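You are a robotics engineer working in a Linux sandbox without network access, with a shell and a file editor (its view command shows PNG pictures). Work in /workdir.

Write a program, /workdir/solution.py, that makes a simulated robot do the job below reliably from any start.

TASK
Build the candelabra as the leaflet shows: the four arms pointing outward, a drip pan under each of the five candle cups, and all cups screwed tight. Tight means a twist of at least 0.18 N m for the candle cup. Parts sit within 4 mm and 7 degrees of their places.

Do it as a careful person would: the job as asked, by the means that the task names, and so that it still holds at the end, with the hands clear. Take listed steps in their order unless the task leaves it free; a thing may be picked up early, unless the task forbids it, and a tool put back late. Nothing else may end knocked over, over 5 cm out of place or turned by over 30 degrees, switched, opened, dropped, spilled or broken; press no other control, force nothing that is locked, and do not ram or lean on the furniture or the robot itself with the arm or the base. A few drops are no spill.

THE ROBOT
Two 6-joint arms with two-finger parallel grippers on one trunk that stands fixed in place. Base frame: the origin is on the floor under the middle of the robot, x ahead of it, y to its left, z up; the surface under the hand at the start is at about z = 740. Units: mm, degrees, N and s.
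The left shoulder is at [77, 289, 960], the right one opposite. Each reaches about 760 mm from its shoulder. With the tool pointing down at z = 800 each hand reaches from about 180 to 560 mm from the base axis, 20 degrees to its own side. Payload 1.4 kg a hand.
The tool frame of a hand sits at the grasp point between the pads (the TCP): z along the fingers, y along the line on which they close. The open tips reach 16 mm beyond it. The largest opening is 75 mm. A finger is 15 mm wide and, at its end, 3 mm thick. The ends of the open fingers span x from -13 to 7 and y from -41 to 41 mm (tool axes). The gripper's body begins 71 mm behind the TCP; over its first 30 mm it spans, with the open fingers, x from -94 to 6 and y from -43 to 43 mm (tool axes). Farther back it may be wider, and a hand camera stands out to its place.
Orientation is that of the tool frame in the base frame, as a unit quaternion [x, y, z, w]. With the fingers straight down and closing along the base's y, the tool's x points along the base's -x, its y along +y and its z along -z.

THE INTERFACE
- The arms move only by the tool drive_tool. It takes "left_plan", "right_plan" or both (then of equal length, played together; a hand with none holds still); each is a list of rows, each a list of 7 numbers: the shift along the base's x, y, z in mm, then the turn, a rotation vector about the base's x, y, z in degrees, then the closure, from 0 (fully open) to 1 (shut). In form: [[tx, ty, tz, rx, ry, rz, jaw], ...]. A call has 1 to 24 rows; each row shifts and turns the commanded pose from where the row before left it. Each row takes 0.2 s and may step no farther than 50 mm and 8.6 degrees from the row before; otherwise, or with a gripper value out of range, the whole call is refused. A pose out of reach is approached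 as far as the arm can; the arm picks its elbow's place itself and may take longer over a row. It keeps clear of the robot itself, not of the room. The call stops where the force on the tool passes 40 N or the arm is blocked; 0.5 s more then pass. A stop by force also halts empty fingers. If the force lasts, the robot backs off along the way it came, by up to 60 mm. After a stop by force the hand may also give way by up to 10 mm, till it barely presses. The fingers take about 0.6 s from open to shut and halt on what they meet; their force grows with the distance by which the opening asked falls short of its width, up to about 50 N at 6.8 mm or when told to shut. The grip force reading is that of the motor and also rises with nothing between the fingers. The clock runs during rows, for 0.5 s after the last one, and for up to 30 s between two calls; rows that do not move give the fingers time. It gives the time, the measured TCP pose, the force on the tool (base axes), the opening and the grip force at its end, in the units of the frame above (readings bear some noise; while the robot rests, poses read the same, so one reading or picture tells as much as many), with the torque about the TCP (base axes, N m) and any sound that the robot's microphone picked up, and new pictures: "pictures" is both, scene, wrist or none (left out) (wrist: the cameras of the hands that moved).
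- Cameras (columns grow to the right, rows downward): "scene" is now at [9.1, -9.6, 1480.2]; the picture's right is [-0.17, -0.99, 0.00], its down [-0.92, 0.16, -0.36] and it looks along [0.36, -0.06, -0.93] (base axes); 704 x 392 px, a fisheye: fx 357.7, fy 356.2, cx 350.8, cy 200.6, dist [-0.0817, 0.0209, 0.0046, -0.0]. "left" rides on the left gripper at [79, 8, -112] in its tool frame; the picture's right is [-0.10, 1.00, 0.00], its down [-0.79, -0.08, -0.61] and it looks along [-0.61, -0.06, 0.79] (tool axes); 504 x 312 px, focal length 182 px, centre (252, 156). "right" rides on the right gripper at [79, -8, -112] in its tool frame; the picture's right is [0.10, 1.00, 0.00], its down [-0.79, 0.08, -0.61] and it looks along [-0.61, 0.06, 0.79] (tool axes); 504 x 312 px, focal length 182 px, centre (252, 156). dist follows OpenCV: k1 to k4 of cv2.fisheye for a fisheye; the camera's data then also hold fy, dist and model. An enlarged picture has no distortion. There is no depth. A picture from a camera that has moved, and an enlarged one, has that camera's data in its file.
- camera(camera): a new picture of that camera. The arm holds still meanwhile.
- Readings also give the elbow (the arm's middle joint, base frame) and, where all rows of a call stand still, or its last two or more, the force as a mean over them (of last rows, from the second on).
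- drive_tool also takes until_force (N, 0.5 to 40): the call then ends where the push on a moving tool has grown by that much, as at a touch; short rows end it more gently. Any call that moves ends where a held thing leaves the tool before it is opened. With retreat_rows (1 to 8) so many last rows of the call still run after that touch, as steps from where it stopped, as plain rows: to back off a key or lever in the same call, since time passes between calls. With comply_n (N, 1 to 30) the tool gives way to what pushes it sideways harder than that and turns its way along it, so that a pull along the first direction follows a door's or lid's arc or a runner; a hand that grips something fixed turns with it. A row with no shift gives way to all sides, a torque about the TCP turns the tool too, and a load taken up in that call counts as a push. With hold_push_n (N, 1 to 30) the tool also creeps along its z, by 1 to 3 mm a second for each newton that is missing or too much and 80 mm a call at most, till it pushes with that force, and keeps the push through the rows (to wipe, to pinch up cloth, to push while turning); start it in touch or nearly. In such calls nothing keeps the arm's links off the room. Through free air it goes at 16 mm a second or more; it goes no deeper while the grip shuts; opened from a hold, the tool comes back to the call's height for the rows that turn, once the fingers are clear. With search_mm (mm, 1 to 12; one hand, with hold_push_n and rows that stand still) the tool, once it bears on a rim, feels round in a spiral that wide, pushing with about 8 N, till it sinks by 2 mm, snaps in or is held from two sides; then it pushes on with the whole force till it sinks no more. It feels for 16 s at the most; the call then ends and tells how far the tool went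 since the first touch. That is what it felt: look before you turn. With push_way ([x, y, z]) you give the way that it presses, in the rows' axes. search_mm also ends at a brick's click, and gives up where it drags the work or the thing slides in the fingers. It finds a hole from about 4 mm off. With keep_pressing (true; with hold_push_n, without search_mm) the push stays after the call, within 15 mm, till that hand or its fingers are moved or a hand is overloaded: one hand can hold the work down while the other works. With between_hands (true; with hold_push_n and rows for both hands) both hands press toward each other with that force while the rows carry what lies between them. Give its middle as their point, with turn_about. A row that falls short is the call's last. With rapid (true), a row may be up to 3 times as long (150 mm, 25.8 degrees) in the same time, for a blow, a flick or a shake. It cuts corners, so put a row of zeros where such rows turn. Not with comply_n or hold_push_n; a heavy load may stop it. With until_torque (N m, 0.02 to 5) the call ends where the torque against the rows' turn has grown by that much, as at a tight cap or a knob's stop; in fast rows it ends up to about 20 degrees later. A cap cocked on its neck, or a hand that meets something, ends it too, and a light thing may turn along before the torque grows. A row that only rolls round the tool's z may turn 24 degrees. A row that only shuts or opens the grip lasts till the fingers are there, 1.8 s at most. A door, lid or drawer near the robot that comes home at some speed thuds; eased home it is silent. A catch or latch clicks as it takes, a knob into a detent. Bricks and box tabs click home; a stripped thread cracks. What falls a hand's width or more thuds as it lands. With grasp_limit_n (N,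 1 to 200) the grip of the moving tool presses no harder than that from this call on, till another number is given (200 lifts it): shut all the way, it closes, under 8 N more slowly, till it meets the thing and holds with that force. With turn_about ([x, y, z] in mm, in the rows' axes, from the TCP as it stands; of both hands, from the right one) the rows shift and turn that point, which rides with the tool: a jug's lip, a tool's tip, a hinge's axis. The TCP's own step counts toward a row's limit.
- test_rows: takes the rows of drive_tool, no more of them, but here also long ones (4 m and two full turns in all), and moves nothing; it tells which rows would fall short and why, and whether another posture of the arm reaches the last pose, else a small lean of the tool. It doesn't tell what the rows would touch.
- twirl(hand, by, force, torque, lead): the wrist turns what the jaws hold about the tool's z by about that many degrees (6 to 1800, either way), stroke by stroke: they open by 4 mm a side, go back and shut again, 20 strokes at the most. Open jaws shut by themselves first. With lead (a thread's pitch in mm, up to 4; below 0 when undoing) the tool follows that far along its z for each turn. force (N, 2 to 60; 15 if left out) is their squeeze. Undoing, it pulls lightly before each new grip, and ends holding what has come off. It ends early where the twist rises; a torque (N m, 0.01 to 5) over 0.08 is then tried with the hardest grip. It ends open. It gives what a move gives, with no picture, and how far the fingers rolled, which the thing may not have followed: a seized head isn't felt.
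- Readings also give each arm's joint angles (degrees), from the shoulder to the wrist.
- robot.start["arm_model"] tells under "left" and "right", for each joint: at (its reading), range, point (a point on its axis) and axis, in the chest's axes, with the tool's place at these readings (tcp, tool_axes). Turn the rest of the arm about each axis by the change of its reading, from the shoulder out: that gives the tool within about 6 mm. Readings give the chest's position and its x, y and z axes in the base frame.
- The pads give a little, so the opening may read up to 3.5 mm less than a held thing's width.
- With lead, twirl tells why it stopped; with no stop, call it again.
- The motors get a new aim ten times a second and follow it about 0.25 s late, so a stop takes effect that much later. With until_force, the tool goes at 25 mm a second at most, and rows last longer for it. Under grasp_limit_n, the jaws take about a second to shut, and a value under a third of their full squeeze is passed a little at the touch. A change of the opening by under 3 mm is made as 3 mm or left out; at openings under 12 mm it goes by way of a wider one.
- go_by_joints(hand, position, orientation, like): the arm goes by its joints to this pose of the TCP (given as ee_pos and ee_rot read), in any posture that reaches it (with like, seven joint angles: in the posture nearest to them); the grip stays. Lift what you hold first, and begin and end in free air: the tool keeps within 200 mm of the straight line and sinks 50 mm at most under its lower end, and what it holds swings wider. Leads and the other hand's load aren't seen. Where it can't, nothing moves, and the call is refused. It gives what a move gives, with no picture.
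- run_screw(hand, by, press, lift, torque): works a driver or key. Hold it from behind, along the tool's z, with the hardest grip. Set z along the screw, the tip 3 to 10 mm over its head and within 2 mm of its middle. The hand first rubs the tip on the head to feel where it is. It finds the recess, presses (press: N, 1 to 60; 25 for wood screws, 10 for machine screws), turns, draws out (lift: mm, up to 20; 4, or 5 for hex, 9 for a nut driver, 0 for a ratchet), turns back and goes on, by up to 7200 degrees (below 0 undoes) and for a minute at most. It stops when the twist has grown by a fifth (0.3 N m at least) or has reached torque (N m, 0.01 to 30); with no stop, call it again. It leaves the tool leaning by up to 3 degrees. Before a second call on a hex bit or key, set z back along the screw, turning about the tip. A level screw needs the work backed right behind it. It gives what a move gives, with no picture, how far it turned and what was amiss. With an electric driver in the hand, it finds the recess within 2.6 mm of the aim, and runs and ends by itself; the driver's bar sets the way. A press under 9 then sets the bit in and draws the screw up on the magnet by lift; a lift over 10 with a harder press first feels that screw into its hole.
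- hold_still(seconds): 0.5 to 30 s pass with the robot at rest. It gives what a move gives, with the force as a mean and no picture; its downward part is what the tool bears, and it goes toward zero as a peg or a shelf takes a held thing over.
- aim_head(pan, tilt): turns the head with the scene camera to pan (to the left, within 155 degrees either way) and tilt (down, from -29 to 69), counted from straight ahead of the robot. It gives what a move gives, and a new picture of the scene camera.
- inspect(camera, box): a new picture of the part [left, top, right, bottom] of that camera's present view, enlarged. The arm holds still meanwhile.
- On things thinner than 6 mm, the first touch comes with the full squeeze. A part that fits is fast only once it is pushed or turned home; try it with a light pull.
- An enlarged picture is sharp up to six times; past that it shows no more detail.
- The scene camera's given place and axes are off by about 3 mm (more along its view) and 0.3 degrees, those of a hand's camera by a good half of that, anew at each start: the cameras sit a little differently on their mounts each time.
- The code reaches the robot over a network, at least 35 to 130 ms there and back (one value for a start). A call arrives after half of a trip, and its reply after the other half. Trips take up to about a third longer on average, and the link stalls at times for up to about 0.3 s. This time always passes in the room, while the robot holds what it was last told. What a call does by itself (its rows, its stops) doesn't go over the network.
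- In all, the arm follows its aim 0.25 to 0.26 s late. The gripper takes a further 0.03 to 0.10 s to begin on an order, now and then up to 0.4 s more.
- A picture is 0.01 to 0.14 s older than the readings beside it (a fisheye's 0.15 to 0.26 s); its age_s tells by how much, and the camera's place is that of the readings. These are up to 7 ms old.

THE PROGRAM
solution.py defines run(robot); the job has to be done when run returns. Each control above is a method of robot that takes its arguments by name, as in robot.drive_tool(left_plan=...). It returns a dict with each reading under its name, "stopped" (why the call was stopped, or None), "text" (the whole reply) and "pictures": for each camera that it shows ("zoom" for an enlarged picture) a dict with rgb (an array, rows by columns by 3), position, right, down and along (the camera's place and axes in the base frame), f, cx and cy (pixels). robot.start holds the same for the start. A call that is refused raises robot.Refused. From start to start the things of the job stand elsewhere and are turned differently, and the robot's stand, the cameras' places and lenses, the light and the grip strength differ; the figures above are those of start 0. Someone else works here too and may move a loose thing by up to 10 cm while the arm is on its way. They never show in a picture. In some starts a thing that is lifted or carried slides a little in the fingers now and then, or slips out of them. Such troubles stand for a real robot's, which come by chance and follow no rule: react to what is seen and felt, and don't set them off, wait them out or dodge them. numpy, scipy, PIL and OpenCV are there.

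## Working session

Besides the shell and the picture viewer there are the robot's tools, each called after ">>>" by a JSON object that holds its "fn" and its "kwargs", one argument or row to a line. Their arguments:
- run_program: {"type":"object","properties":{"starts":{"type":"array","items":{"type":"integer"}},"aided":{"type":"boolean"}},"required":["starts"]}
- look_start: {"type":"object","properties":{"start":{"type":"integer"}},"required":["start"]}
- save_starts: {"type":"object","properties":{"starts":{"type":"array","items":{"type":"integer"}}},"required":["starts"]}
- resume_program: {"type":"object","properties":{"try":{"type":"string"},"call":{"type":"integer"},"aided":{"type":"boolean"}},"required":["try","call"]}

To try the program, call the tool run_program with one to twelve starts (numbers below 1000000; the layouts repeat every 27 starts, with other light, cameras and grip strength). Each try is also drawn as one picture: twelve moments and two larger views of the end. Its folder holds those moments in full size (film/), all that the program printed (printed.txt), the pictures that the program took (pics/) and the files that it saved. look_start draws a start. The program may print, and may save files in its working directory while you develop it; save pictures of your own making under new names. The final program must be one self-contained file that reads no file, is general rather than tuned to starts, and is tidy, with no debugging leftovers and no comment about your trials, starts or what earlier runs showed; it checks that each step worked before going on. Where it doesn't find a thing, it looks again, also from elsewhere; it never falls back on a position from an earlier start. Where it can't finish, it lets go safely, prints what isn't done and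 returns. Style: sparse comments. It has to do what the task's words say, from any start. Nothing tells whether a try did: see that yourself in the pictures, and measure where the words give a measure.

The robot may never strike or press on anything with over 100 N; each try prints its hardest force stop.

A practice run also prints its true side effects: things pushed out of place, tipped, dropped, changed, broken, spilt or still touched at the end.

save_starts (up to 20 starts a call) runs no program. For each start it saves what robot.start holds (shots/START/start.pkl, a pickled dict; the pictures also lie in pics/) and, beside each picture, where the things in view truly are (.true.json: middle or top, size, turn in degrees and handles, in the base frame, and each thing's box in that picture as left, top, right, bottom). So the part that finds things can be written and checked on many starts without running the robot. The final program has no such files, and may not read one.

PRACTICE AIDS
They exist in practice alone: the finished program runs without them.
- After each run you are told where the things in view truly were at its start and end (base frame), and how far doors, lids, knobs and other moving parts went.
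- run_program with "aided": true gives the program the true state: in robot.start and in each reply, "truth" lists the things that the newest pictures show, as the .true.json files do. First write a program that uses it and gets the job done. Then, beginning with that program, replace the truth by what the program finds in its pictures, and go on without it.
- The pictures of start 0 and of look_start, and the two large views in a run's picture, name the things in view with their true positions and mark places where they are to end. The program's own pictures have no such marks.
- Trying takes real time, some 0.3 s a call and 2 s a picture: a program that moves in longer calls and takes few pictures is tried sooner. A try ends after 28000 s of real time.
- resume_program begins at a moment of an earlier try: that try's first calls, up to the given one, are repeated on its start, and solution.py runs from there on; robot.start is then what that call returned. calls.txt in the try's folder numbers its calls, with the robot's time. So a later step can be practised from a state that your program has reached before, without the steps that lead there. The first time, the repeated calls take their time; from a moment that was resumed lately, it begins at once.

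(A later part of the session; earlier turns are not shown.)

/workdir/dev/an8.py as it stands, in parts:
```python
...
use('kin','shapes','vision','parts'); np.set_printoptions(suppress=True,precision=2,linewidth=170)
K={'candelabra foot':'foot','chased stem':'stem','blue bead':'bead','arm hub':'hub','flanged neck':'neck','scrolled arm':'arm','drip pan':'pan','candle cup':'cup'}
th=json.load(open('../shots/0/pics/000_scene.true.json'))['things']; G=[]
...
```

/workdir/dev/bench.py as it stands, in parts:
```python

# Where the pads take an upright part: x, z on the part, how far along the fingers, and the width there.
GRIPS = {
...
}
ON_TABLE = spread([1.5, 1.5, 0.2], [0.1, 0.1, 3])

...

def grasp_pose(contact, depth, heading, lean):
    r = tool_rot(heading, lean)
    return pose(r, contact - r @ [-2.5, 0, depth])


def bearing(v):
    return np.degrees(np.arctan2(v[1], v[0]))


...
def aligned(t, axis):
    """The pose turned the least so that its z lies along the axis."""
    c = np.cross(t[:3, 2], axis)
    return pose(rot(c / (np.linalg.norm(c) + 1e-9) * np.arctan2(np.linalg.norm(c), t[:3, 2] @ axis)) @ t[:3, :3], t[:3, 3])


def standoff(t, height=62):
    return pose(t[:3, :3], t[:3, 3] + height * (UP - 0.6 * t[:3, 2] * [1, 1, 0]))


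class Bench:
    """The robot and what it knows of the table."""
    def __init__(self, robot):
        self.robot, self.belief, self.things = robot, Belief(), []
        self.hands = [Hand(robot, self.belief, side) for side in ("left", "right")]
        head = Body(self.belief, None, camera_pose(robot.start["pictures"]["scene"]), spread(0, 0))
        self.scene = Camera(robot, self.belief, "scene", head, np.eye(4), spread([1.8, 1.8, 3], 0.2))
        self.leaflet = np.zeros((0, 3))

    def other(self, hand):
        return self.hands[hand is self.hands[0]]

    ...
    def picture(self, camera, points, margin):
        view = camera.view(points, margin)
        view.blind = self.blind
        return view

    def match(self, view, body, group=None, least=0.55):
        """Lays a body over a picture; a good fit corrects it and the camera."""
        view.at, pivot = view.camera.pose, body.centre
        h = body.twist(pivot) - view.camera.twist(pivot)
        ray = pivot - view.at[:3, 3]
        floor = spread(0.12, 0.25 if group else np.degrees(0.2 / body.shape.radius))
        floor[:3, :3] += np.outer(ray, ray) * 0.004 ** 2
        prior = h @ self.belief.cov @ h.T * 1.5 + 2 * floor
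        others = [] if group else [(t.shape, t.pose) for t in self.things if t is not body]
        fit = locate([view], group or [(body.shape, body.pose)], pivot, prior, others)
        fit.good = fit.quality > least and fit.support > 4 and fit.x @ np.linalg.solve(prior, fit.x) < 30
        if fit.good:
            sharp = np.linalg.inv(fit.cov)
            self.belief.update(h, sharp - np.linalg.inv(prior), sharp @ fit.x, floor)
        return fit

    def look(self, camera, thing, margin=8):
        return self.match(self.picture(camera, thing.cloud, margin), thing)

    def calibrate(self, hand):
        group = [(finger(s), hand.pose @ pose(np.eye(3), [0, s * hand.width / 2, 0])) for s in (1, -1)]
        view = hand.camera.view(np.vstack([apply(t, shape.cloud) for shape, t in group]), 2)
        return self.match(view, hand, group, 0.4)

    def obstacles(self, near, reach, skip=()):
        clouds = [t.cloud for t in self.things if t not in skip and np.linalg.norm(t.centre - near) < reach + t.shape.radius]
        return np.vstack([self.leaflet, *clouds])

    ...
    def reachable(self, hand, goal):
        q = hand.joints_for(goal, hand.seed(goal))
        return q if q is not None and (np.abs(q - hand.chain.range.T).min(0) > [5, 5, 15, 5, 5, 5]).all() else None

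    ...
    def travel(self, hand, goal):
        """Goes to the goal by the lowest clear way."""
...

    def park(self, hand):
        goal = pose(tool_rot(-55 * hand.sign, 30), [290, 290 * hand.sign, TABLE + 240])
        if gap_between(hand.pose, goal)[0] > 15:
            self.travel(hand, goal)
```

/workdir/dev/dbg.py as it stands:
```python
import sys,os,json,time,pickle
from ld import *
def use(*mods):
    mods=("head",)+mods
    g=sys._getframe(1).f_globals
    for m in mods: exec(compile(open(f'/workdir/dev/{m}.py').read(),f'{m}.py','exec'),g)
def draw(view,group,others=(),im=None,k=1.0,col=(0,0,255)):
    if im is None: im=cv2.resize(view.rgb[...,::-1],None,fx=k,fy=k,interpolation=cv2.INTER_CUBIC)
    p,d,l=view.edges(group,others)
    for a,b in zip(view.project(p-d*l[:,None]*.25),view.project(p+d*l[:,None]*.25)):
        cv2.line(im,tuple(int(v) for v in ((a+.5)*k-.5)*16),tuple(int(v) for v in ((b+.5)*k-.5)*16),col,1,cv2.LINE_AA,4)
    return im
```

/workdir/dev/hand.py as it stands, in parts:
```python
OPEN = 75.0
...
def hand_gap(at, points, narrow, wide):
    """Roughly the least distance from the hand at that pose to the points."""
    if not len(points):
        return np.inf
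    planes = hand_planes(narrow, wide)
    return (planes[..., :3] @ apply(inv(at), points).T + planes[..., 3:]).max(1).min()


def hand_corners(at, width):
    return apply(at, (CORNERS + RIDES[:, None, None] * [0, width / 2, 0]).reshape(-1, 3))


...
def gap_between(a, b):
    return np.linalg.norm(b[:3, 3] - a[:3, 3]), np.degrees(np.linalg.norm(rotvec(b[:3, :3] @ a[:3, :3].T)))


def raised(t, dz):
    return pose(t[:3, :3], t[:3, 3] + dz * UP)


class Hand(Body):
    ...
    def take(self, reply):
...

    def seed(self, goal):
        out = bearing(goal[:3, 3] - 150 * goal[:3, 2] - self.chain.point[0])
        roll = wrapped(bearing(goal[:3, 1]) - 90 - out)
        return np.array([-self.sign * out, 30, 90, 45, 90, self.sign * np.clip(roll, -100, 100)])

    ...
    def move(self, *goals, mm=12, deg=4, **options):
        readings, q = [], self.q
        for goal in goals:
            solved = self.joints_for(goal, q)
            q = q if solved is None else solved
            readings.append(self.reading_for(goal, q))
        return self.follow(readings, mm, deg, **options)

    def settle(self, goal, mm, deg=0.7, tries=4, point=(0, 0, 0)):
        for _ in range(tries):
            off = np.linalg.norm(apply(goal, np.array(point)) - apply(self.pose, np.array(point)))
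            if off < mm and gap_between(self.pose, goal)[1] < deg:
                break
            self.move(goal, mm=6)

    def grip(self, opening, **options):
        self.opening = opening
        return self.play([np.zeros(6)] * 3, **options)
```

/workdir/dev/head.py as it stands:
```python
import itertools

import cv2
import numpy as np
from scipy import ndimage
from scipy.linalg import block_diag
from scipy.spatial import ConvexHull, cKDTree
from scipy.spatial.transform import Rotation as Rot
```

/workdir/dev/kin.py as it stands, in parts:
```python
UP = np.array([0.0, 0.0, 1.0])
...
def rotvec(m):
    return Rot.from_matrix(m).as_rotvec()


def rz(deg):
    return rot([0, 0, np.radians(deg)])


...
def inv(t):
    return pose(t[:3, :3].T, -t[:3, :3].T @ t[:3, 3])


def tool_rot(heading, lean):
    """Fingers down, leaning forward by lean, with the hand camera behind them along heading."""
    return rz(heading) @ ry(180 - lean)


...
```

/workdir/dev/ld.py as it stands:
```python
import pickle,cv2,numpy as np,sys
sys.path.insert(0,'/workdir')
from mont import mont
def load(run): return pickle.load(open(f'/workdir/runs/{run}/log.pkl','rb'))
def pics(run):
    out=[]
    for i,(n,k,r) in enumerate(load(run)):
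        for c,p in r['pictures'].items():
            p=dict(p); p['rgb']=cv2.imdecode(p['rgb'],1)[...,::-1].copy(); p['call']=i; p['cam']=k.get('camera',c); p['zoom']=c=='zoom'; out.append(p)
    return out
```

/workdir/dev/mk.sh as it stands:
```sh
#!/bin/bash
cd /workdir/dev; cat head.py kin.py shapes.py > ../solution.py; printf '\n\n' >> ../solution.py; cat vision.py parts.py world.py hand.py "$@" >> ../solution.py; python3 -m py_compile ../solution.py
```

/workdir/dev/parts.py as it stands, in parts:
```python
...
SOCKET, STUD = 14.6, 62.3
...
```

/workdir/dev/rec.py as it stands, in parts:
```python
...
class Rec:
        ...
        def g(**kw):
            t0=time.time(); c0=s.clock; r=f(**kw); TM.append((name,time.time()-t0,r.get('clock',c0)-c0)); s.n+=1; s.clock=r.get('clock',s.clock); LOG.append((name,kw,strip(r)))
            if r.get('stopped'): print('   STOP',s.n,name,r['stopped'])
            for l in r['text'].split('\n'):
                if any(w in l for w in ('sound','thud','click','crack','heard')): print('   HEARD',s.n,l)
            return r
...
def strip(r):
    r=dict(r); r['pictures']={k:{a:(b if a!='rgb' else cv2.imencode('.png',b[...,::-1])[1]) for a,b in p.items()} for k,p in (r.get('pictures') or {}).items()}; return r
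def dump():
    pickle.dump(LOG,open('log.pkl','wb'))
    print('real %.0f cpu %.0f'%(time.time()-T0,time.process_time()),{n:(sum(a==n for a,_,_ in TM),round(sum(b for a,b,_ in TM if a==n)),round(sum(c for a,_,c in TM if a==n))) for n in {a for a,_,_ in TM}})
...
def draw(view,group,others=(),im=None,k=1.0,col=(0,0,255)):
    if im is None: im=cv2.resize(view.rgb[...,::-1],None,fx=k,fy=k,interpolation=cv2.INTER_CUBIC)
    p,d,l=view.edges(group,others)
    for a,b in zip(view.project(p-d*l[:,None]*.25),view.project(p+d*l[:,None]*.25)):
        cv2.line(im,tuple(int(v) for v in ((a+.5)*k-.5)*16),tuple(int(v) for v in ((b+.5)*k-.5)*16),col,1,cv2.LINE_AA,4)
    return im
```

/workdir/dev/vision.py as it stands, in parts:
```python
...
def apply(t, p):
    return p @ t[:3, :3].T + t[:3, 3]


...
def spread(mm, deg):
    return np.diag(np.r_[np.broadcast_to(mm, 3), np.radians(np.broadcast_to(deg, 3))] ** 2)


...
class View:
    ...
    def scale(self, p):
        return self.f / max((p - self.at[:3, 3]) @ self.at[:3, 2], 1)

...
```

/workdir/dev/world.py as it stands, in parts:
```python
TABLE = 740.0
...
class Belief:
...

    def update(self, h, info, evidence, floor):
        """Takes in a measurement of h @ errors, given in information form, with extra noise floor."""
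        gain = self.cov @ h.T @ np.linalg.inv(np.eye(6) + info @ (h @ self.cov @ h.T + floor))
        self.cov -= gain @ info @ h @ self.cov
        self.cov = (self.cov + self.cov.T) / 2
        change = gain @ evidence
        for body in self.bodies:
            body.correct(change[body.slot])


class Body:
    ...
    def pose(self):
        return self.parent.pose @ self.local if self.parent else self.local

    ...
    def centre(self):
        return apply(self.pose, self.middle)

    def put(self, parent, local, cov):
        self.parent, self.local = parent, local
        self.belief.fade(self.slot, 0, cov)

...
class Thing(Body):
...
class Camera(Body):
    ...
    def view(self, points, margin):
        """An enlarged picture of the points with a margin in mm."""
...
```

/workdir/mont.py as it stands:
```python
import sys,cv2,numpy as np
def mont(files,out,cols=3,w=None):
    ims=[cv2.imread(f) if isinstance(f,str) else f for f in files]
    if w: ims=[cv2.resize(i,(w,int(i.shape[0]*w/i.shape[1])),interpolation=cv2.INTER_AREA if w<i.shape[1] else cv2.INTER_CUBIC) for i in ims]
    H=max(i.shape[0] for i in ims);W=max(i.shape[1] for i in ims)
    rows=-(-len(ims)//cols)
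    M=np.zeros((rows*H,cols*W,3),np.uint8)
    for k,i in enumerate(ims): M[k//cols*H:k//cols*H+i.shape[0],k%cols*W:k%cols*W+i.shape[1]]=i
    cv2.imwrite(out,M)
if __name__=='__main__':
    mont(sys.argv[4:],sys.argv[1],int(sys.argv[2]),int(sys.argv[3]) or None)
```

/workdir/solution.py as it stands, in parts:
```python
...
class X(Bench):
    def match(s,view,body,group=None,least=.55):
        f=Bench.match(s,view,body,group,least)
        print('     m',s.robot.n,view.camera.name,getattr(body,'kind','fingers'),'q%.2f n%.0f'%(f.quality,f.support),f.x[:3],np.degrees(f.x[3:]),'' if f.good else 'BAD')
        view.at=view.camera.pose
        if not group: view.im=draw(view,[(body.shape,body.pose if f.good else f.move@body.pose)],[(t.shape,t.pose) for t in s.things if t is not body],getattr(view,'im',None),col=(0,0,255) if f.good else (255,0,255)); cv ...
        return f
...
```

View /tmp/a.png

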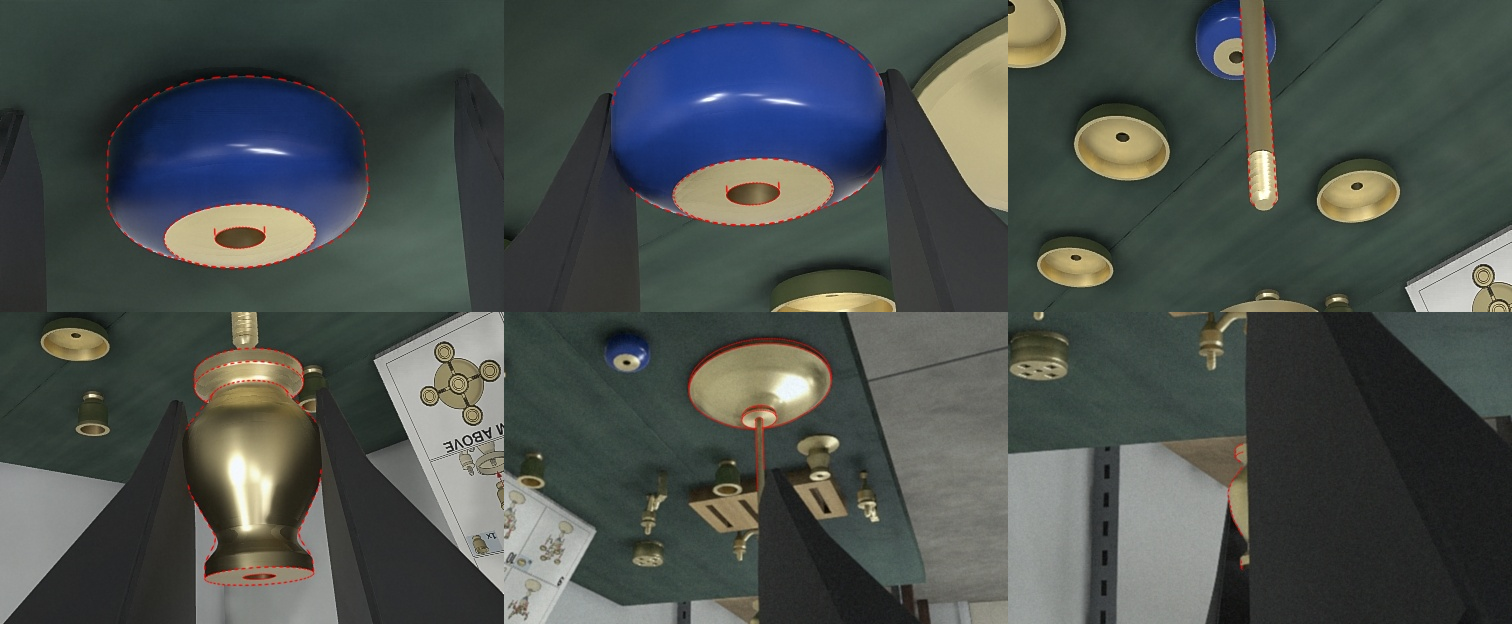

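```bash
cd /workdir/dev; python3 - <<'E'
from dbg import *
use('kin'); np.set_printoptions(suppress=True,precision=1,linewidth=170)
L=load('010_start0')
for i in list(range(9,28))+[87,88,89]:
    n,k,r=L[i]
    if n=='drive_tool': print(i,len(k['left_plan']),np.sum(k['left_plan'],0)[:6],r['clock'],r['left_ee_pos'],r['left_ft_force'],r['left_gripper_width'],r['left_grip_force'])
    else: print(i,n)
print(L[87][2]['stopped'])
for i in (10,12,20,27): print(i,[(t['centre'],t['tilt']) for t in L[i][2].get('truth',[]) if 'bead' in t['name']])
E
```

```text
9 17 [  46.6 -241.8 -163.5    3.6    0.5    9.3] 17.6 [335.5, 51.0, 817.5] [0.5, 0.1, 1.1] 56.9 0.1
10 inspect
11 6 [ 15.2 -16.  -65.    0.4   0.6   0.7] 19.4 [349.7, 35.1, 753.3] [-3.8, 3.7, 9.4] 56.9 0.1
12 inspect
13 1 [ 0.6 -2.6  0.8 -0.  -0.5  0.4] 20.3 [349.4, 34.7, 753.4] [-1.8, 4.3, 10.3] 56.9 0.1
14 1 [ 0.9 -2.2  0.7 -0.5 -0.5  0.2] 21.0 [349.2, 34.6, 753.7] [-1.9, 4.2, 9.7] 56.9 0.1
15 1 [ 1.1 -2.1  0.4 -0.3 -0.1  0.1] 21.8 [349.2, 34.5, 753.7] [-1.7, 4.9, 9.4] 56.9 0.1
16 1 [ 1.1 -2.   0.4 -0.9 -0.2  0.1] 22.5 [349.0, 34.3, 753.7] [-1.5, 4.5, 11.5] 56.9 0.1
17 3 [0. 0. 0. 0. 0. 0.] 24.7 [355.1, 27.4, 753.8] [0.0, 0.7, 2.3] 33.8 22.9
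18 5 [-0.1  0.1 25.2  0.   0.   0. ] 26.3 [353.2, 28.1, 776.8] [0.4, -0.9, -2.5] 33.8 23.7
19 4 [-11.4  12.7  39.5  -0.1  -0.2   0.2] 27.6 [341.4, 40.0, 817.2] [2.2, -1.0, -1.8] 33.8 24.0
20 inspect
21 14 [  78.3 -134.3   -8.4    0.8   -0.5   -0. ] 31.1 [419.0, -94.8, 809.3] [-1.8, 2.4, -0.8] 33.8 23.5
22 8 [  0.8   1.  -47.6   0.2  -0.1   0.4] 33.3 [419.2, -93.1, 762.8] [-1.7, 0.7, -0.1] 33.8 23.7
23 3 [ 0.6 -0.7 -6.  -0.2 -0.1 -0.1] 34.4 [420.3, -94.0, 756.8] [-1.4, 0.1, -0.4] 33.8 23.5
24 3 [-0.5  0.2 -6.  -0.2 -0.1 -0.1] 35.6 [421.5, -94.9, 755.2] [-1.1, 1.8, 6.5] 33.8 23.6
25 3 [0. 0. 0. 0. 0. 0.] 37.8 [421.7, -94.9, 756.3] [-0.1, 0.8, 1.1] 50.0 0.1
26 6 [-0.1  0.2 62.1  0.   0.   0. ] 39.5 [421.9, -94.5, 812.6] [0.6, -0.2, -0.7] 50.0 0.0
27 inspect
87 3 [ 6.7 -9.8 -2.4 -2.1 -1.7 -0.2] 106.0 [393.8, -60.0, 821.3] [-2.6, 3.9, 8.3] 56.9 0.1
88 4 [ 11.5 -17.2  -3.6  -4.2  -3.   -0.4] 107.4 [394.5, -63.0, 820.8] [-6.1, 7.9, 28.4] 56.9 0.1
89 4 [ 10.8 -14.2  -3.1  -3.2  -2.3   0. ] 109.0 [392.6, -59.2, 820.0] [-2.8, 2.0, 9.3] 56.9 0.1
stopped in row 3 (left hand): the force on the tool passed its limit at 44 N (the readings are from after the stop); the commanded pose is now the measured one
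10 [([353.0, 26.0, 749.0], 0)]
12 [([353.0, 26.0, 749.0], 0)]
20 [([338.0, 37.0, 812.0], 0)]
27 [([417.0, -98.0, 749.0], 0)]
```

```bash
cd /workdir/dev; python3 - <<'E'
import re
s=open('bench.py').read()
a=s.index('# Where the pads'); b=s.index('ON_TABLE')
s=s[:a]+'''# Where the pads take an upright part: x and z on it, how far the tips go below that, and its width there.
GRIPS = {
    "foot": [(0, 150, 13, 5.6)], "stem": [(0, 18, 10, 30.4)], "bead": [(0, 11, 7, 35)], "hub": [(0, 15, 10, 47)],
    "neck": [(0, 16.5, 7, 22.2)], "pan": [(0, 12, 7.5, 48)], "cup": [(0, 25, 12, 29)],
    "arm": [(32, 15, 9, 7.2), (26, 18, 11, 7.2), (39, 14, 8, 7.2), (21, 23, 12, 7.2)],
}
LEANS = {"foot": 20, "stem": 40, "bead": 32, "hub": 22, "arm": 22, "neck": 20, "pan": 15, "cup": 0}
'''+s[b:]
a=s.index('def grasp_pose'); b=s.index('def bearing')
s=s[:a]+'''def grasp_pose(contact, below, heading, lean):
    """The tool pose with the contact in the middle of the pads and the tips that far below it."""
    c, s = np.cos(np.radians(lean)), np.sin(np.radians(lean))
    up = (below - c - 4 * abs(s)) / (c + 0.35 * s)
    r = tool_rot(heading, lean)
    return pose(r, contact - r @ [1 - 0.35 * up, 0, 15 - up])


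'''+s[b:]
a=s.index('        ray = pivot - view.at'); b=s.index('        others = []')
s=s[:a]+'''        prior = h @ self.belief.cov @ h.T * 1.5 + spread(0.4, 0.4)
'''+s[b:]
s=s.replace('''            self.belief.update(h, sharp - np.linalg.inv(prior), sharp @ fit.x, floor)''','''            info = sharp - np.linalg.inv(prior)
            # Errors of the shape and of the edges do not average out.
            trust = 1 / (1 + np.trace(info[:3, :3]) * (0.1 ** 2 + (0.3 / view.scale(pivot)) ** 2) / 2)
            self.belief.update(h, trust * info, trust * sharp @ fit.x)''')
a=s.index('    def park')
s=s[:a]+'''    def park(self, hand):
        place = np.array([280, 290 * hand.sign, TABLE + 235])
        goal = pose(tool_rot(bearing(self.site - place), 40), place)
        if gap_between(hand.pose, goal)[0] > 15:
            self.travel(hand, goal)

    def rate(self, hand, poses, narrow, wide, skip):
        """The cost of working through these poses, with the fingers between two openings."""
        points = self.obstacles(poses[0][:3, 3], 280, [skip])
        gap = min(hand_gap(t, points, narrow, wide) for t in poses)
        if gap < 1.5 or hand_corners(poses[0], wide)[64:, 2].min() < TABLE + 9:
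            return np.inf
        joints = [self.reachable(hand, t) for t in (poses[-1], poses[0])]
        if joints[0] is None or joints[1] is None:
            return np.inf
        room = min((np.abs(q - hand.chain.range.T).min(0) - [0, 0, 15, 0, 0, 0]).min() for q in joints)
        return 60 / gap + max(0, 14 - room) * 0.6

    def turn_cost(self, hand, t):
        return abs(hand.seed(t)[5]) / 25

    def grasps(self, hand, thing):
        """Ways to take a thing: a first cost, the tool pose and the thing's width there."""
        t, found = thing.pose, []
        for x, z, below, width in GRIPS[thing.kind]:
            contact = apply(t, np.array([x, 0, z]))
            for lean in range(0, 46, 5):
                for heading in range(0, 360, 10) if thing.shape.round else bearing(t[:3, 0]) + np.array([0, 180]):
                    tool = grasp_pose(contact, below, heading, lean)
                    cost = abs(lean - LEANS[thing.kind]) / 6 + self.turn_cost(hand, tool)
                    if not thing.shape.round:
                        body = thing.cloud
                        gap = min(hand_gap(tool @ pose(np.eye(3), [d, 0, 0]), body, width - 1, width) for d in (-2, 2))
                        cost += np.inf if gap < -1.2 else 0
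                    found.append((cost, tool, width))
        return sorted((g for g in found if g[0] < np.inf and hand.within(g[1])), key=lambda g: g[0])

    def endings(self, hand, thing, hold, width, goal):
        """The cheapest way to bring a thing, held so, to the goal: its cost and its pose there."""
        best = np.inf, None
        ends = [(self.turn_cost(hand, end @ inv(hold)), end) for end in goal.poses]
        for cost, end in sorted(ends, key=lambda e: e[0]):
            tool = end @ inv(hold)
            if cost < best[0] and hand.within(tool):
                cost += self.rate(hand, [raised(tool, h) for h in goal.heights], width, min(OPEN, width + 12), thing)
                best = min(best, (cost, end), key=lambda e: e[0])
        return best

    def plan(self, thing, goal):
        """The cheapest grasp that serves both here and at the goal."""
        best = None
        for hand in self.hands:
            known = {}
            for cost, tool, width in self.grasps(hand, thing):
                if best and cost + 2 > best.cost:
                    break
                hold = inv(tool) @ thing.pose
                key = tuple(np.round(hold[:3, 2 if thing.shape.round else 0:], 1).ravel())
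                if key in known and known[key] == np.inf:
                    continue
                poses = [standoff(tool, h) for h in (0, 20, 40, 62)]
                cost += self.rate(hand, poses, width, min(OPEN, width + 16), thing)
                if cost < (best.cost if best else np.inf):
                    if key not in known:
                        known[key] = self.endings(hand, thing, hold, width, goal)[0]
                    if cost + known[key] < (best.cost if best else np.inf):
                        best = Plan(cost + known[key], hand, hold, width)
        return best


Plan = namedtuple("Plan", "cost hand hold width")
Goal = namedtuple("Goal", "poses heights")
'''
s=s.replace("        self.leaflet = np.zeros((0, 3))\n","        self.leaflet, self.site = np.zeros((0, 3)), np.array([345, 0, TABLE])\n")
open('bench.py','w').write(s)
s=open('world.py').read()
s=s.replace("def update(self, h, info, evidence, floor):","def update(self, h, info, evidence):").replace(", with extra noise floor.",".").replace("info @ (h @ self.cov @ h.T + floor))","info @ h @ self.cov @ h.T)")
open('world.py','w').write(s)
s=open('head.py').read().replace("import itertools\n","import itertools\nfrom collections import namedtuple\n"); open('head.py','w').write(s)
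s=open('hand.py').read()
s=s.replace('''    def seed(self, goal):''','''    def within(self, goal):
        """A quick test that rules out most poses beyond the arm."""
        wrist = apply(goal, np.array([-44.5, 0, -166])) - self.chain.point[0]
        return 150 < np.linalg.norm(wrist - 60 * UP) < 640 and abs(self.seed(goal)[5]) < 100

    def seed(self, goal):''').replace("np.clip(roll, -100, 100)","np.clip(roll, -110, 110)").replace("[5]) < 100","[5]) < 110")
s=s.replace("            if off < mm and gap_between(self.pose, goal)[1] < deg:","            if off < mm and gap_between(self.pose, goal)[1] < deg or self.force[2] > 4.5:")
open('hand.py','w').write(s)
s=open('rec.py').read()
s=s.replace("(b if a!='rgb' else cv2.imencode('.png',b[...,::-1])[1])","(b if a!='rgb' else cv2.imencode('.jpg',b[...,::-1],[1,96])[1])")
open('rec.py','w').write(s)
E
cat > x1.py <<'E'
K={'candelabra foot':'foot','chased stem':'stem','blue bead':'bead','arm hub':'hub','flanged neck':'neck','scrolled arm':'arm','drip pan':'pan','candle cup':'cup'}
import builtins
DBG=open('dbg.txt','w')
def print(*a): builtins.print(*a,file=DBG,flush=True)
Z=lambda z,x=0,a=0:pose(rz(a),rz(a)@[x,0,z])
class X(Bench):
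    def match(s,view,body,group=None,least=.55):
        f=Bench.match(s,view,body,group,least)
        print('     m',s.robot.n,view.camera.name,getattr(body,'kind','fingers'),'q%.2f n%.0f'%(f.quality,f.support),f.x[:3],np.degrees(f.x[3:]),'' if f.good else 'BAD')
        view.at=view.camera.pose
        if not group: view.im=draw(view,[(body.shape,body.pose if f.good else f.move@body.pose)],[(t.shape,t.pose) for t in s.things if t is not body],getattr(view,'im',None),col=(0,0,255) if f.good else (255,0,255)); cv2.imwrite('v%03d.jpg'%s.robot.n,view.im)
        return f
    def near(s,kind,x,y): return min((t for t in s.things if t.kind==kind),key=lambda t:np.linalg.norm(t.centre[:2]-[x,y]))
    def pick(s,t,p,force=25):
        hand=p.hand; s.park(s.other(hand)); h0=t.pose@inv(p.hold)
        def G(): return pose(h0[:3,:3],h0[:3,3]+t.centre-c0) if t.shape.round else t.pose@inv(p.hold)
        c0=t.centre
        hand.opening=min(OPEN,p.width+16); s.travel(hand,standoff(G()))
        s.look(hand.camera,t,22); hand.move(standoff(G(),20),standoff(G(),3)); 
        s.look(hand.camera,t); hand.settle(G(),1.2)
        local=inv(hand.pose)@t.pose; hand.grip(0,grasp_limit_n=force); print(' grip',t.kind,hand.width,hand.force)
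        t.put(hand,local,spread([1.2,.8,1.2],[1.5,3,1.5])); hand.held=t
        T=hand.pose.copy(); hand.move(raised(T,20),standoff(T)); print(' lift',hand.force)
        s.look(hand.camera,t)
    def release(s,hand,parent,local,cov,up=62):
        t=hand.held; hand.grip(min(OPEN,hand.width+14)); hand.held=None; t.put(parent,local,cov)
        hand.move(raised(hand.pose,up))
    def align(s,hand,parent,seat,entry,end):
        t=hand.held; other=s.other(hand)
        def G(h):
            S=parent.pose@seat; r=aligned(end,S[:3,2])[:3,:3] if t.shape.round else S[:3,:3]
            return pose(r,S[:3,3]+h*S[:3,2])@inv(t.local)
        def err():
            e=inv(parent.pose@seat)@t.pose; return (parent.pose@seat)[:3,:3]@e[:3,3], np.degrees(rotvec(e[:3,:3] if t.kind=='arm' else (inv(aligned(e,UP))@e)[:3,:3]))
        s.travel(hand,G(entry+32))
        built=[b for b in s.things if b.built]
        v=s.picture(hand.camera,np.vstack([b.cloud for b in built]),10)
        for b in built: s.match(v,b)
        tip=lambda:apply(parent.pose@seat,np.array([[0,0,entry],[0,0,entry-25]]))
        def near(v):
            for b in built:
                if np.linalg.norm(b.cloud-tip()[0],axis=1).min()<30: s.match(v,b)
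        near(s.picture(hand.camera,tip(),25))
        hand.settle(G(entry+7),1); s.look(hand.camera,t); near(s.picture(hand.camera,tip(),35)); print('  own',*err())
        v=s.picture(other.camera,np.vstack([tip(),t.cloud]),35); near(v); s.match(v,t); print('  both',*err())
        hand.settle(G(entry+2.5),.5,point=t.local[:3,3]); print('  set',*err())
        return G,err
    def build(s,t,parent,seat,entry):
        S=parent.pose@seat; goal=Goal([S@Z(0,0,a) for a in range(0,360,10)] if t.shape.round else [S],(0,entry/2,entry+7,entry+32))
        t0=time.time(); p=s.plan(t,goal); print('plan',s.robot.n,t.kind,p and (p.cost,p.hand.side,np.degrees(np.arccos(-p.hold[2,2])),p.hold[:3,3]),time.time()-t0)
        if not p: return
        s.pick(t,p); hand=p.hand; c,end=s.endings(hand,t,t.local,p.width,goal)
        G,err=s.align(hand,parent,seat,entry,end)
        for k in range(30):
            h0=err()[0][2]; h=max(h0-(5 if k<2 else 10),-4); hand.move(G(h),mm=3 if k<2 else 6); print('  in',s.robot.n,*err(),hand.force)
            if h0-err()[0][2]<1.5 and hand.force[2]>1 or hand.force[2]>4: break
        s.look(s.other(hand).camera,t,25)
        if t.kind=='cup': return hand,G,err
        local=seat.copy(); 
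        if t.shape.round: local[:3,:3]=aligned(inv(parent.pose)@t.pose,UP)[:3,:3]
        s.release(hand,parent,local,spread([.35,.35,.7],[.6,1.2,1.5]),50); t.built=True; s.look(hand.camera,t)
def setup(robot,truth=None):
    b=X(robot)
    for t in truth or robot.start['truth']:
        k=K.get(t['name'])
        if not k: continue
        T=pose(rz(t['yaw']),[*t['centre'][:2],740])
        if k=='arm': T=T@pose(np.eye(3),[-33.3,0,0])
        b.things.append(Thing(b.belief,k,T,ON_TABLE))
    for h in b.hands: b.calibrate(h)
    return b
def run(robot):
    robot=Rec(robot)
    try: main(robot)
    finally: dump(); builtins.print(open('dbg.txt').read()[-300:])
E
cat > x4.py <<'E'
def main(robot):
    s0=pickle.load(open('/workdir/shots/0/start.pkl','rb')); now=robot.start
    robot.start=dict(s0); b=X(robot); L,R=b.hands
    for t in json.load(open('/workdir/shots/0/pics/000_scene.true.json'))['things']:
        k=K[t['name']]; T=pose(rz(t['yaw']),[*t['centre'][:2],740])
        b.things.append(Thing(b.belief,k,T@Z(0,-33.3 if k=='arm' else 0),ON_TABLE))
    b.things.append(Thing(b.belief,'cup',pose(np.eye(3),[415,114,740]),ON_TABLE)); b.things.append(Thing(b.belief,'rack',pose(rz(90),[400,220,740]),ON_TABLE*9))
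    foot=b.near('foot',0,0); foot.local=pose(np.eye(3),[348,-2,740]); foot.built=True
    for k,z,a in (('stem',34,0),('bead',79,0),('hub',97,-31)): t=b.near(k,0,0); t.put(foot,Z(z,0,a),spread(.35,[.5,.5,1])); t.built=True
    hub=t
    for h in b.hands: h.take(now); h.opening=h.width; b.calibrate(h)
    L.move(raised(L.pose,10))
    b.park(R)
    for h in b.hands:
        v=b.picture(h.camera,foot.cloud,100)
        for t in [foot,b.near('pan',333,-146),b.near('neck',0,0),hub]: b.match(v,t)
    free=[0,90,180,270]; arms=[]
    for x,y in (292,217),(369,349),(432,279),(510,131):
        t=b.near('arm',x,y); c={a:b.plan(t,Goal([hub.pose@Z(2,SOCKET,a)],(0,12,31,56))) for a in free}; print('arm',{a:p and round(p.cost,1) for a,p in c.items()})
        c={a:p.cost for a,p in c.items() if p}
        if not c: continue
        a=min(c,key=c.get); free.remove(a); b.build(t,hub,Z(2,SOCKET,a),24); arms.append(t)
    b.build(b.near('neck',0,0),foot,Z(130.4),49.6)
    b.build(b.near('pan',333,-146),foot,Z(166.4),13.6)
    b.build(b.near('cup',415,114),foot,Z(171.1),8.9)
import json
E
./mk.sh bench.py rec.py x1.py x4.py; tail -3 ../runs/010_start0/calls.txt
```

```text
170 190.4 s drive_tool
171 193.0 s drive_tool
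172 193.1 s inspect
```

>>> {"fn": "resume_program", "kwargs": {
  "try": "010_start0",
  "call": 171
}}

```text
start 0: the program ran to its end; ended at 449 s after 183 calls; force stops 4, the hardest at 47 N; side effects: cb cup2 is still touched; picture: runs/012_start0/film.png
truly, at the start (base frame, mm): candelabra foot middle [499.0, 8.0, 830.0], turned -80.0 degrees; chased stem middle [501.0, 292.0, 762.0], turned 85.0 degrees; blue bead middle [353.0, 26.0, 749.0], turned 118.0 degrees; arm hub middle [615.0, 312.0, 753.0], turned 19.0 degrees; flanged neck middle [321.0, 112.0, 758.0], turned -18.0 degrees; scrolled arm middle [510.0, 131.0, 766.0], turned 48.0 degrees; drip pan middle [410.0, -184.0, 746.0], turned -93.0 degrees; scrolled arm middle [292.0, 217.0, 766.0], turned -91.0 degrees; drip pan middle [333.0, -146.0, 746.0], turned -94.0 degrees; scrolled arm middle [369.0, 349.0, 766.0], turned 91.0 degrees; drip pan middle [349.0, -363.0, 746.0], turned -25.0 degrees; scrolled arm middle [432.0, 279.0, 766.0], turned 2.0 degrees; drip pan middle [538.0, -139.0, 746.0], turned -68.0 degrees; drip pan middle [442.0, -301.0, 746.0], turned 140.0 degrees; candle cup middle [583.0, -273.0, 756.0], turned 173.0 degrees; candle cup middle [600.0, 16.0, 756.0], turned 60.0 degrees
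truly, at the end (base frame, mm): candelabra foot middle [348.0, -2.0, 830.0], turned -82.0 degrees; chased stem middle [348.0, -2.0, 796.0], turned 52.0 degrees; blue bead middle [348.0, -2.0, 828.0], turned 121.0 degrees; arm hub middle [348.0, -2.0, 850.0], turned -30.0 degrees; flanged neck middle [348.0, -2.0, 889.0], turned -30.0 degrees; scrolled arm middle [372.0, 40.0, 864.0], turned 60.0 degrees; drip pan middle [410.0, -184.0, 746.0], turned -93.0 degrees; scrolled arm middle [147.0, -69.0, 53.0], turned 48.0 degrees; drip pan middle [348.0, -2.0, 914.0], turned -100.0 degrees; scrolled arm middle [390.0, -26.0, 864.0], turned -30.0 degrees; drip pan middle [349.0, -363.0, 746.0], turned -25.0 degrees; scrolled arm middle [432.0, 279.0, 766.0], turned 2.0 degrees; drip pan middle [538.0, -139.0, 746.0], turned -68.0 degrees; drip pan middle [442.0, -301.0, 746.0], turned 140.0 degrees; candle cup middle [583.0, -273.0, 756.0], turned 173.0 degrees; candle cup middle [600.0, 16.0, 756.0], turned 60.0 degrees
02 11.26] [-0.03 -0.06  0.  ]
  in 181 [ 0.15 -0.52  7.08] [ 0.05 -0.13  0.  ] [ 2.  -0.4 -0.2]
  in 182 [0.47 0.04 3.93] [ 0.06 -0.29 -0.  ] [ 0.4 -1.5  5. ]
     m 183 right cup q0.83 n14 [-0.18  0.18  0.37] [0.12 0.23 0.21] 
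real 973 cpu 38 {'drive_tool': (120, 493, 449), 'inspect': (63, 62, 0)}
```

```bash
cd /workdir; grep -v ' m .* q0.[6-9]' runs/012_start0/dbg.txt | cut -c1-150; grep ' m ' runs/012_start0/dbg.txt | awk '$2>20 && $2<75' | cut -c1-100
```

```text
     m 4 left neck q0.00 n0 [0. 0. 0.] [0. 0. 0.] BAD
arm {0: np.float64(13.1), 90: np.float64(18.5), 180: np.float64(15.8), 270: np.float64(12.8)}
plan 5 arm (np.float64(12.823901783055213), 'right', np.float64(29.99999999999998), array([-21.28,   0.  ,  38.1 ])) 1.0758745670318604
 grip arm 6.5 [-0.14 -0.2   0.12]
 lift [ 1.7  2.4 -1.6]
     m 18 right stem q0.58 n14 [ 0.18  0.16 -0.54] [-0.18 -0.15  0.07] 
  own [-0.03 -1.42 31.17] [ 0.12 -0.08  0.11]
  both [ 0.04 -1.48 31.26] [ 0.16 -0.04 -0.06]
  set [-0.38 -0.56 25.94] [ 0.01  0.16 -0.01]
  in 29 [ 1.13  0.58 23.23] [ 0.09  0.37 -0.14] [ 0.  -0.1  0.3]
  in 30 [ 2.06  1.73 20.84] [-0.01  0.73  0.23] [-0.7 -0.4  2.4]
  in 31 [ 0.58  1.89 12.79] [0.13 0.4  0.38] [-1.5 -2.4  5.1]
     m 32 left arm q0.33 n13 [0.57 0.35 0.64] [-0.14  0.03 -0.27] BAD
   HEARD 34 heard: thud
     m 35 right arm q0.26 n29 [ 0.42 -1.84 -2.54] [ 0.32 -0.28  3.37] BAD
arm {0: np.float64(9.1), 90: np.float64(15.4), 180: np.float64(17.8)}
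plan 35 arm (np.float64(9.120104846964056), 'left', np.float64(19.999999999999993), array([40.56, -0.  ,  9.44])) 0.5179779529571533
 grip arm 6.5 [-0.16  0.1   0.11]
 lift [ 0.4  0.2 -1.7]
     m 49 left stem q0.00 n0 [0. 0. 0.] [0. 0. 0.] BAD
     m 49 left bead q0.00 n0 [0. 0. 0.] [0. 0. 0.] BAD
     m 49 left arm q0.14 n18 [ 0.2   1.08 -0.88] [-1.5   0.13  0.12] BAD
     m 50 left bead q0.00 n0 [0. 0. 0.] [0. 0. 0.] BAD
     m 50 left arm q0.26 n13 [-0.29  1.5  -1.38] [-1.94 -1.89  2.43] BAD
     m 56 left bead q0.00 n0 [0. 0. 0.] [0. 0. 0.] BAD
     m 56 left arm q0.12 n9 [ 0.27  0.75 -1.33] [-0.45 -0.47 -1.47] BAD
  own [ 1.03  1.44 30.37] [-0.16 -0.13 -0.12]
     m 57 right arm q0.31 n22 [0.42 0.28 0.31] [-0.18  1.08  3.08] BAD
  both [ 1.9   0.84 29.24] [-0.04 -0.47 -0.16]
  set [-0.15  0.01 26.58] [0.01 0.03 0.1 ]
  in 62 [ 0.53  0.53 20.64] [0.11 0.18 0.01] [-0.3  0.1  0.5]
  in 63 [ 0.15  0.   16.07] [ 0.03  0.04 -0.  ] [-0.2  0.   0.6]
  in 64 [ 0.19 -0.03  6.02] [0.11 0.18 0.01] [-1.   0.4 -0.7]
  in 65 [ 0.41 -0.9  -1.58] [-0.06 -0.1  -0.02] [ 0.  -0.2  3.5]
  in 66 [ 0.75 -0.1  -3.13] [-0.03 -0.21 -0.01] [ 0.8 -0.8  8.4]
arm {90: None, 180: None}
arm {90: np.float64(15.3), 180: None}
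plan 70 arm (np.float64(15.306058603968795), 'left', np.float64(19.999999999999993), array([40.56,  0.  ,  9.44])) 0.8494374752044678
 grip arm 6.5 [ 0.3  -0.29  1.57]
 lift [ 1.1  0.2 -1.5]
     m 82 left stem q0.00 n0 [0. 0. 0.] [0. 0. 0.] BAD
     m 82 left bead q0.00 n0 [0. 0. 0.] [0. 0. 0.] BAD
     m 83 left bead q0.00 n0 [0. 0. 0.] [0. 0. 0.] BAD
     m 88 left bead q0.00 n0 [0. 0. 0.] [0. 0. 0.] BAD
     m 88 left arm q0.53 n13 [-0.13  0.08  0.18] [-0.28 -0.37 -0.06] BAD
  own [ 0.31  0.75 30.51] [-0.06  0.13  0.17]
     m 89 right arm q0.30 n22 [-0.06  0.2   1.31] [-1.52  0.21 -0.44] BAD
  both [ 0.18  0.6  28.82] [-0.32 -0.35  0.13]
  set [ 0.17 -0.07 26.11] [-0.09  0.03  0.17]
  in 93 [-0.11  1.06 22.12] [ 0.09 -0.07  0.31] [-2.3  1.9 -0.9]
  in 94 [ 0.32 -0.51 16.85] [-0.07 -0.07 -0.24] [ 0.7  0.1 -0.8]
  in 95 [-0.22 -0.47  7.51] [ 0.03 -0.12 -0.22] [ 0.3  0.6 -0.6]
  in 96 [ 0.23  0.29 -0.95] [ 0.09 -0.06  0.31] [ 0.8 -1.   7.3]
plan 100 neck (np.float64(10.767223824566326), 'right', np.float64(19.99923530080197), array([ 5.09,  0.  , 26.08])) 6.191996097564697
 grip neck 20.2 [ 0.1  -0.02  0.09]
 lift [ 1.2  1.4 -1.6]
     m 114 right stem q0.59 n8 [ 0.54  0.99 -0.2 ] [ 0.06 -0.    0.03] 
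     m 114 right bead q0.00 n0 [0. 0. 0.] [0. 0. 0.] BAD
     m 114 right arm q0.29 n13 [-0.46 -0.71 -1.06] [-0.41 -0.86  0.51] BAD
  own [-1.03  0.55 56.6 ] [0.13 0.04 0.  ]
  both [-1.19  0.35 56.94] [0.42 0.04 0.  ]
  set [ 0.08  0.51 52.16] [ 0.08 -0.06  0.  ]
  in 124 [-0.23  0.39 48.47] [-0.08  0.15 -0.  ] [-0.3 -0.1  0.5]
  in 125 [-0.24 -0.09 42.27] [0.11 0.04 0.  ] [ 2.1  2.5 -0.6]
  in 126 [ 0.35  0.19 33.78] [ 0.08 -0.03  0.  ] [0.6 1.5 0. ]
  in 127 [-0.56  0.18 24.65] [ 0.09 -0.03 -0.  ] [-0.2  0.3  0. ]
  in 128 [ 0.1  -0.16 14.28] [-0.01  0.    0.  ] [ 1.   1.3 -0.9]
  in 129 [-0.33  0.34  4.21] [-0.01  0.01 -0.  ] [-0.5 -0.2 -1.1]
  in 130 [ 0.3   0.03 -1.11] [ 0.12 -0.13 -0.  ] [-1.5  0.3  8.2]
plan 134 pan (np.float64(8.442078563217407), 'left', np.float64(15.000370709713184), array([ 2.28, -0.  , 21.39])) 6.076786756515503
 grip pan 46.4 [-0.46  0.07  0.45]
 lift [ 2.2 -3.6 -0.5]
     m 148 left stem q0.58 n9 [ 0.26  0.01 -0.  ] [ 0.06 -0.03 -0.01] 
     m 148 left bead q0.00 n0 [0. 0. 0.] [0. 0. 0.] BAD
     m 148 left arm q0.05 n3 [-0.02 -0.02  0.08] [ 0.02 -0.19 -0.08] BAD
     m 149 left foot q0.50 n6 [0.18 0.15 0.01] [-0.15  0.19 -0.02] BAD
  own [-0.09 -1.16 21.89] [ 0.19 -0.09 -0.  ]
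  both [-0.58 -0.79 22.27] [ 0.17 -0.26 -0.  ]
  set [ 0.07 -0.11 16.32] [-0.07 -0.15  0.  ]
  in 157 [-0.01 -0.12 11.61] [-0.24  0.43  0.  ] [ 0.2 -0.9  0.7]
  in 158 [0.59 0.3  5.92] [0.12 0.07 0.  ] [ 2.1 -1.9  0. ]
  in 159 [ 0.41  0.25 -0.42] [ 0.34 -0.09  0.  ] [ 1.3 -1.7  8.4]
plan 163 cup (np.float64(29.156661995046044), 'left', np.float64(9.999999999999975), array([ 1.89,  0.  , 29.75])) 5.413785696029663
 grip cup 26.6 [-0.26  0.08  0.2 ]
 lift [ 0.  -0.5 -0.8]
     m 174 left bead q0.00 n0 [0. 0. 0.] [0. 0. 0.] BAD
     m 174 left arm q0.05 n3 [ 0.18  0.2  -0.53] [0.22 0.53 0.1 ] BAD
     m 174 left arm q0.55 n2 [-0.18 -0.39  0.37] [-0.08 -0.11 -0.32] BAD
     m 175 left neck q0.53 n19 [ 0.34 -0.35 -0.31] [-0.15 -0.07 -0.18] BAD
  own [-0.05  0.27 15.11] [-0.08  0.37 -0.  ]
  both [ 0.06  0.16 14.86] [-0.1   0.41 -0.  ]
  set [ 0.03 -0.02 11.26] [-0.03 -0.06  0.  ]
  in 181 [ 0.15 -0.52  7.08] [ 0.05 -0.13  0.  ] [ 2.  -0.4 -0.2]
  in 182 [0.47 0.04 3.93] [ 0.06 -0.29 -0.  ] [ 0.4 -1.5  5. ]
real 973 cpu 38 {'drive_tool': (120, 493, 449), 'inspect': (63, 62, 0)}
     m 22 right arm q0.73 n62 [-0.21 -0.32  0.21] [ 0.11 -0.08  0.1 ] 
     m 23 right foot q0.95 n14 [0.06 0.18 0.32] [ 0.23 -0.01  0.09] 
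     m 23 right bead q0.83 n11 [-0.04  0.13 -0.06] [ 0.08  0.03 -0.  ] 
     m 23 right hub q0.88 n45 [ 1.28  2.44 -1.66] [0.24 0.03 0.24] 
     m 24 left foot q0.86 n19 [-8.58  0.35 -7.14] [ 0.5   1.61 -0.45] 
     m 24 left bead q0.91 n9 [-0.06 -0.88  0.18] [-0.13  0.19  0.06] 
     m 24 left hub q0.91 n55 [ 1.34 -7.27 -2.68] [-0.    0.09  0.32] 
     m 24 left arm q0.82 n35 [-0.21  0.71  0.25] [ 0.25  0.05 -0.21] 
     m 32 left arm q0.33 n13 [0.57 0.35 0.64] [-0.14  0.03 -0.27] BAD
     m 35 right arm q0.26 n29 [ 0.42 -1.84 -2.54] [ 0.32 -0.28  3.37] BAD
     m 41 left arm q0.78 n78 [ 2.66 -0.97  1.02] [0.96 0.81 0.26] 
     m 43 left arm q0.77 n97 [ 0.71  0.77 -0.5 ] [0.38 0.82 0.41] 
     m 47 left arm q0.79 n73 [0.03 1.33 0.96] [-0.42  0.8   0.17] 
     m 49 left foot q0.82 n41 [-0.49  1.53  3.73] [-0.4   0.22  0.02] 
     m 49 left stem q0.00 n0 [0. 0. 0.] [0. 0. 0.] BAD
     m 49 left bead q0.00 n0 [0. 0. 0.] [0. 0. 0.] BAD
     m 49 left hub q0.92 n112 [ 1.05 -0.71 -2.41] [0.11 0.09 0.39] 
     m 49 left arm q0.14 n18 [ 0.2   1.08 -0.88] [-1.5   0.13  0.12] BAD
     m 50 left foot q0.78 n43 [-1.21  0.75  0.89] [-0.26 -0.31  0.15] 
     m 50 left bead q0.00 n0 [0. 0. 0.] [0. 0. 0.] BAD
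     m 50 left hub q0.88 n118 [ 0.3  -0.24 -0.83] [0.13 0.04 0.08] 
     m 50 left arm q0.26 n13 [-0.29  1.5  -1.38] [-1.94 -1.89  2.43] BAD
     m 55 left arm q0.70 n48 [ 0.21 -0.1  -0.07] [-0.14 -0.08 -0.06] 
     m 56 left foot q0.78 n41 [-2.56 -0.66  0.94] [-0.54 -0.7   0.03] 
     m 56 left bead q0.00 n0 [0. 0. 0.] [0. 0. 0.] BAD
     m 56 left hub q0.93 n133 [ 0.12 -0.14  0.21] [ 0.15  0.   -0.24] 
     m 56 left arm q0.12 n9 [ 0.27  0.75 -1.33] [-0.45 -0.47 -1.47] BAD
     m 57 right foot q0.79 n19 [-2.84 -0.08 -0.61] [-0.01  0.4   0.27] 
     m 57 right bead q0.82 n9 [0.21 0.45 0.5 ] [ 0.04 -0.01 -0.01] 
     m 57 right hub q0.87 n33 [ 0.62  4.22 -1.67] [-0.38 -0.08  0.15] 
     m 57 right arm q0.31 n22 [0.42 0.28 0.31] [-0.18  1.08  3.08] BAD
     m 57 right arm q0.87 n31 [ 0.58 -0.82 -1.25] [-0.25 -0.59 -0.12] 
     m 67 right arm q0.78 n36 [ 0.34 -1.18  0.34] [1.78 2.72 0.57] 
     m 70 left arm q0.74 n67 [ 0.92  0.15 -1.36] [ 2.37  3.81 -0.24] 
     m 74 left arm q0.81 n80 [ 0.09  0.42 -1.64] [0.82 0.64 0.64] 
```

```bash
cd /workdir; python3 mont.py /tmp/a.png 3 0 runs/012_start0/v0{19,22,23,24,32,56,57,67,70}.jpg; grep ' m ' runs/012_start0/dbg.txt | awk '$2<22' | cut -c1-100
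```

```text
     m 1 left fingers q0.76 n94 [-1.07  0.75  0.22] [-0.23 -0.32 -0.34] 
     m 2 right fingers q0.73 n84 [0.7  4.42 0.23] [ 0.3  -0.32 -0.07] 
     m 4 left foot q0.75 n23 [ 0.28 10.84 -0.32] [1.3  0.51 0.66] 
     m 4 left pan q0.69 n24 [-5.45  0.9  -2.91] [ 0.29  0.28 -1.92] 
     m 4 left neck q0.00 n0 [0. 0. 0.] [0. 0. 0.] BAD
     m 4 left hub q0.90 n44 [ 1.65 -1.38 -3.04] [-0.15 -0.06 -0.56] 
     m 5 right foot q0.61 n29 [-14.86   6.78   0.87] [ 1.62  3.37 -0.51] 
     m 5 right pan q0.67 n30 [ 6.46 -0.42  0.19] [-0.21 -0.25  1.73] 
     m 5 right neck q0.80 n15 [ 0.81  0.03 -0.91] [-0.05  0.11 -0.06] 
     m 5 right hub q0.83 n11 [ 0.7   0.34 -0.61] [ 0.15  0.36 -0.37] 
     m 10 right arm q0.70 n65 [21.52 -5.21 19.9 ] [ 0.57  0.2  -0.02] 
     m 12 right arm q0.81 n82 [-1.03  1.65 -0.26] [-0.32  1.01  0.14] 
     m 16 right arm q0.77 n65 [-0.03 -0.05  0.34] [-0.11  0.08 -0.47] 
     m 18 right foot q0.77 n55 [ 3.56 -2.57  1.13] [-0.38  0.77 -0.23] 
     m 18 right stem q0.58 n14 [ 0.18  0.16 -0.54] [-0.18 -0.15  0.07] 
     m 18 right bead q0.94 n6 [0.24 0.24 0.68] [-0.21  0.19  0.  ] 
     m 18 right hub q0.82 n33 [ 1.18  2.26 -2.04] [-0.48  0.39  0.51] 
     m 19 right foot q0.88 n21 [ 0.21 -0.5   0.17] [0.26 0.3  0.06] 
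     m 19 right bead q0.90 n17 [ 0.19  0.31 -0.2 ] [-0.05  0.06  0.04] 
     m 19 right hub q0.86 n101 [ 1.66  3.4  -2.68] [-0.04  0.04  0.65] 
```

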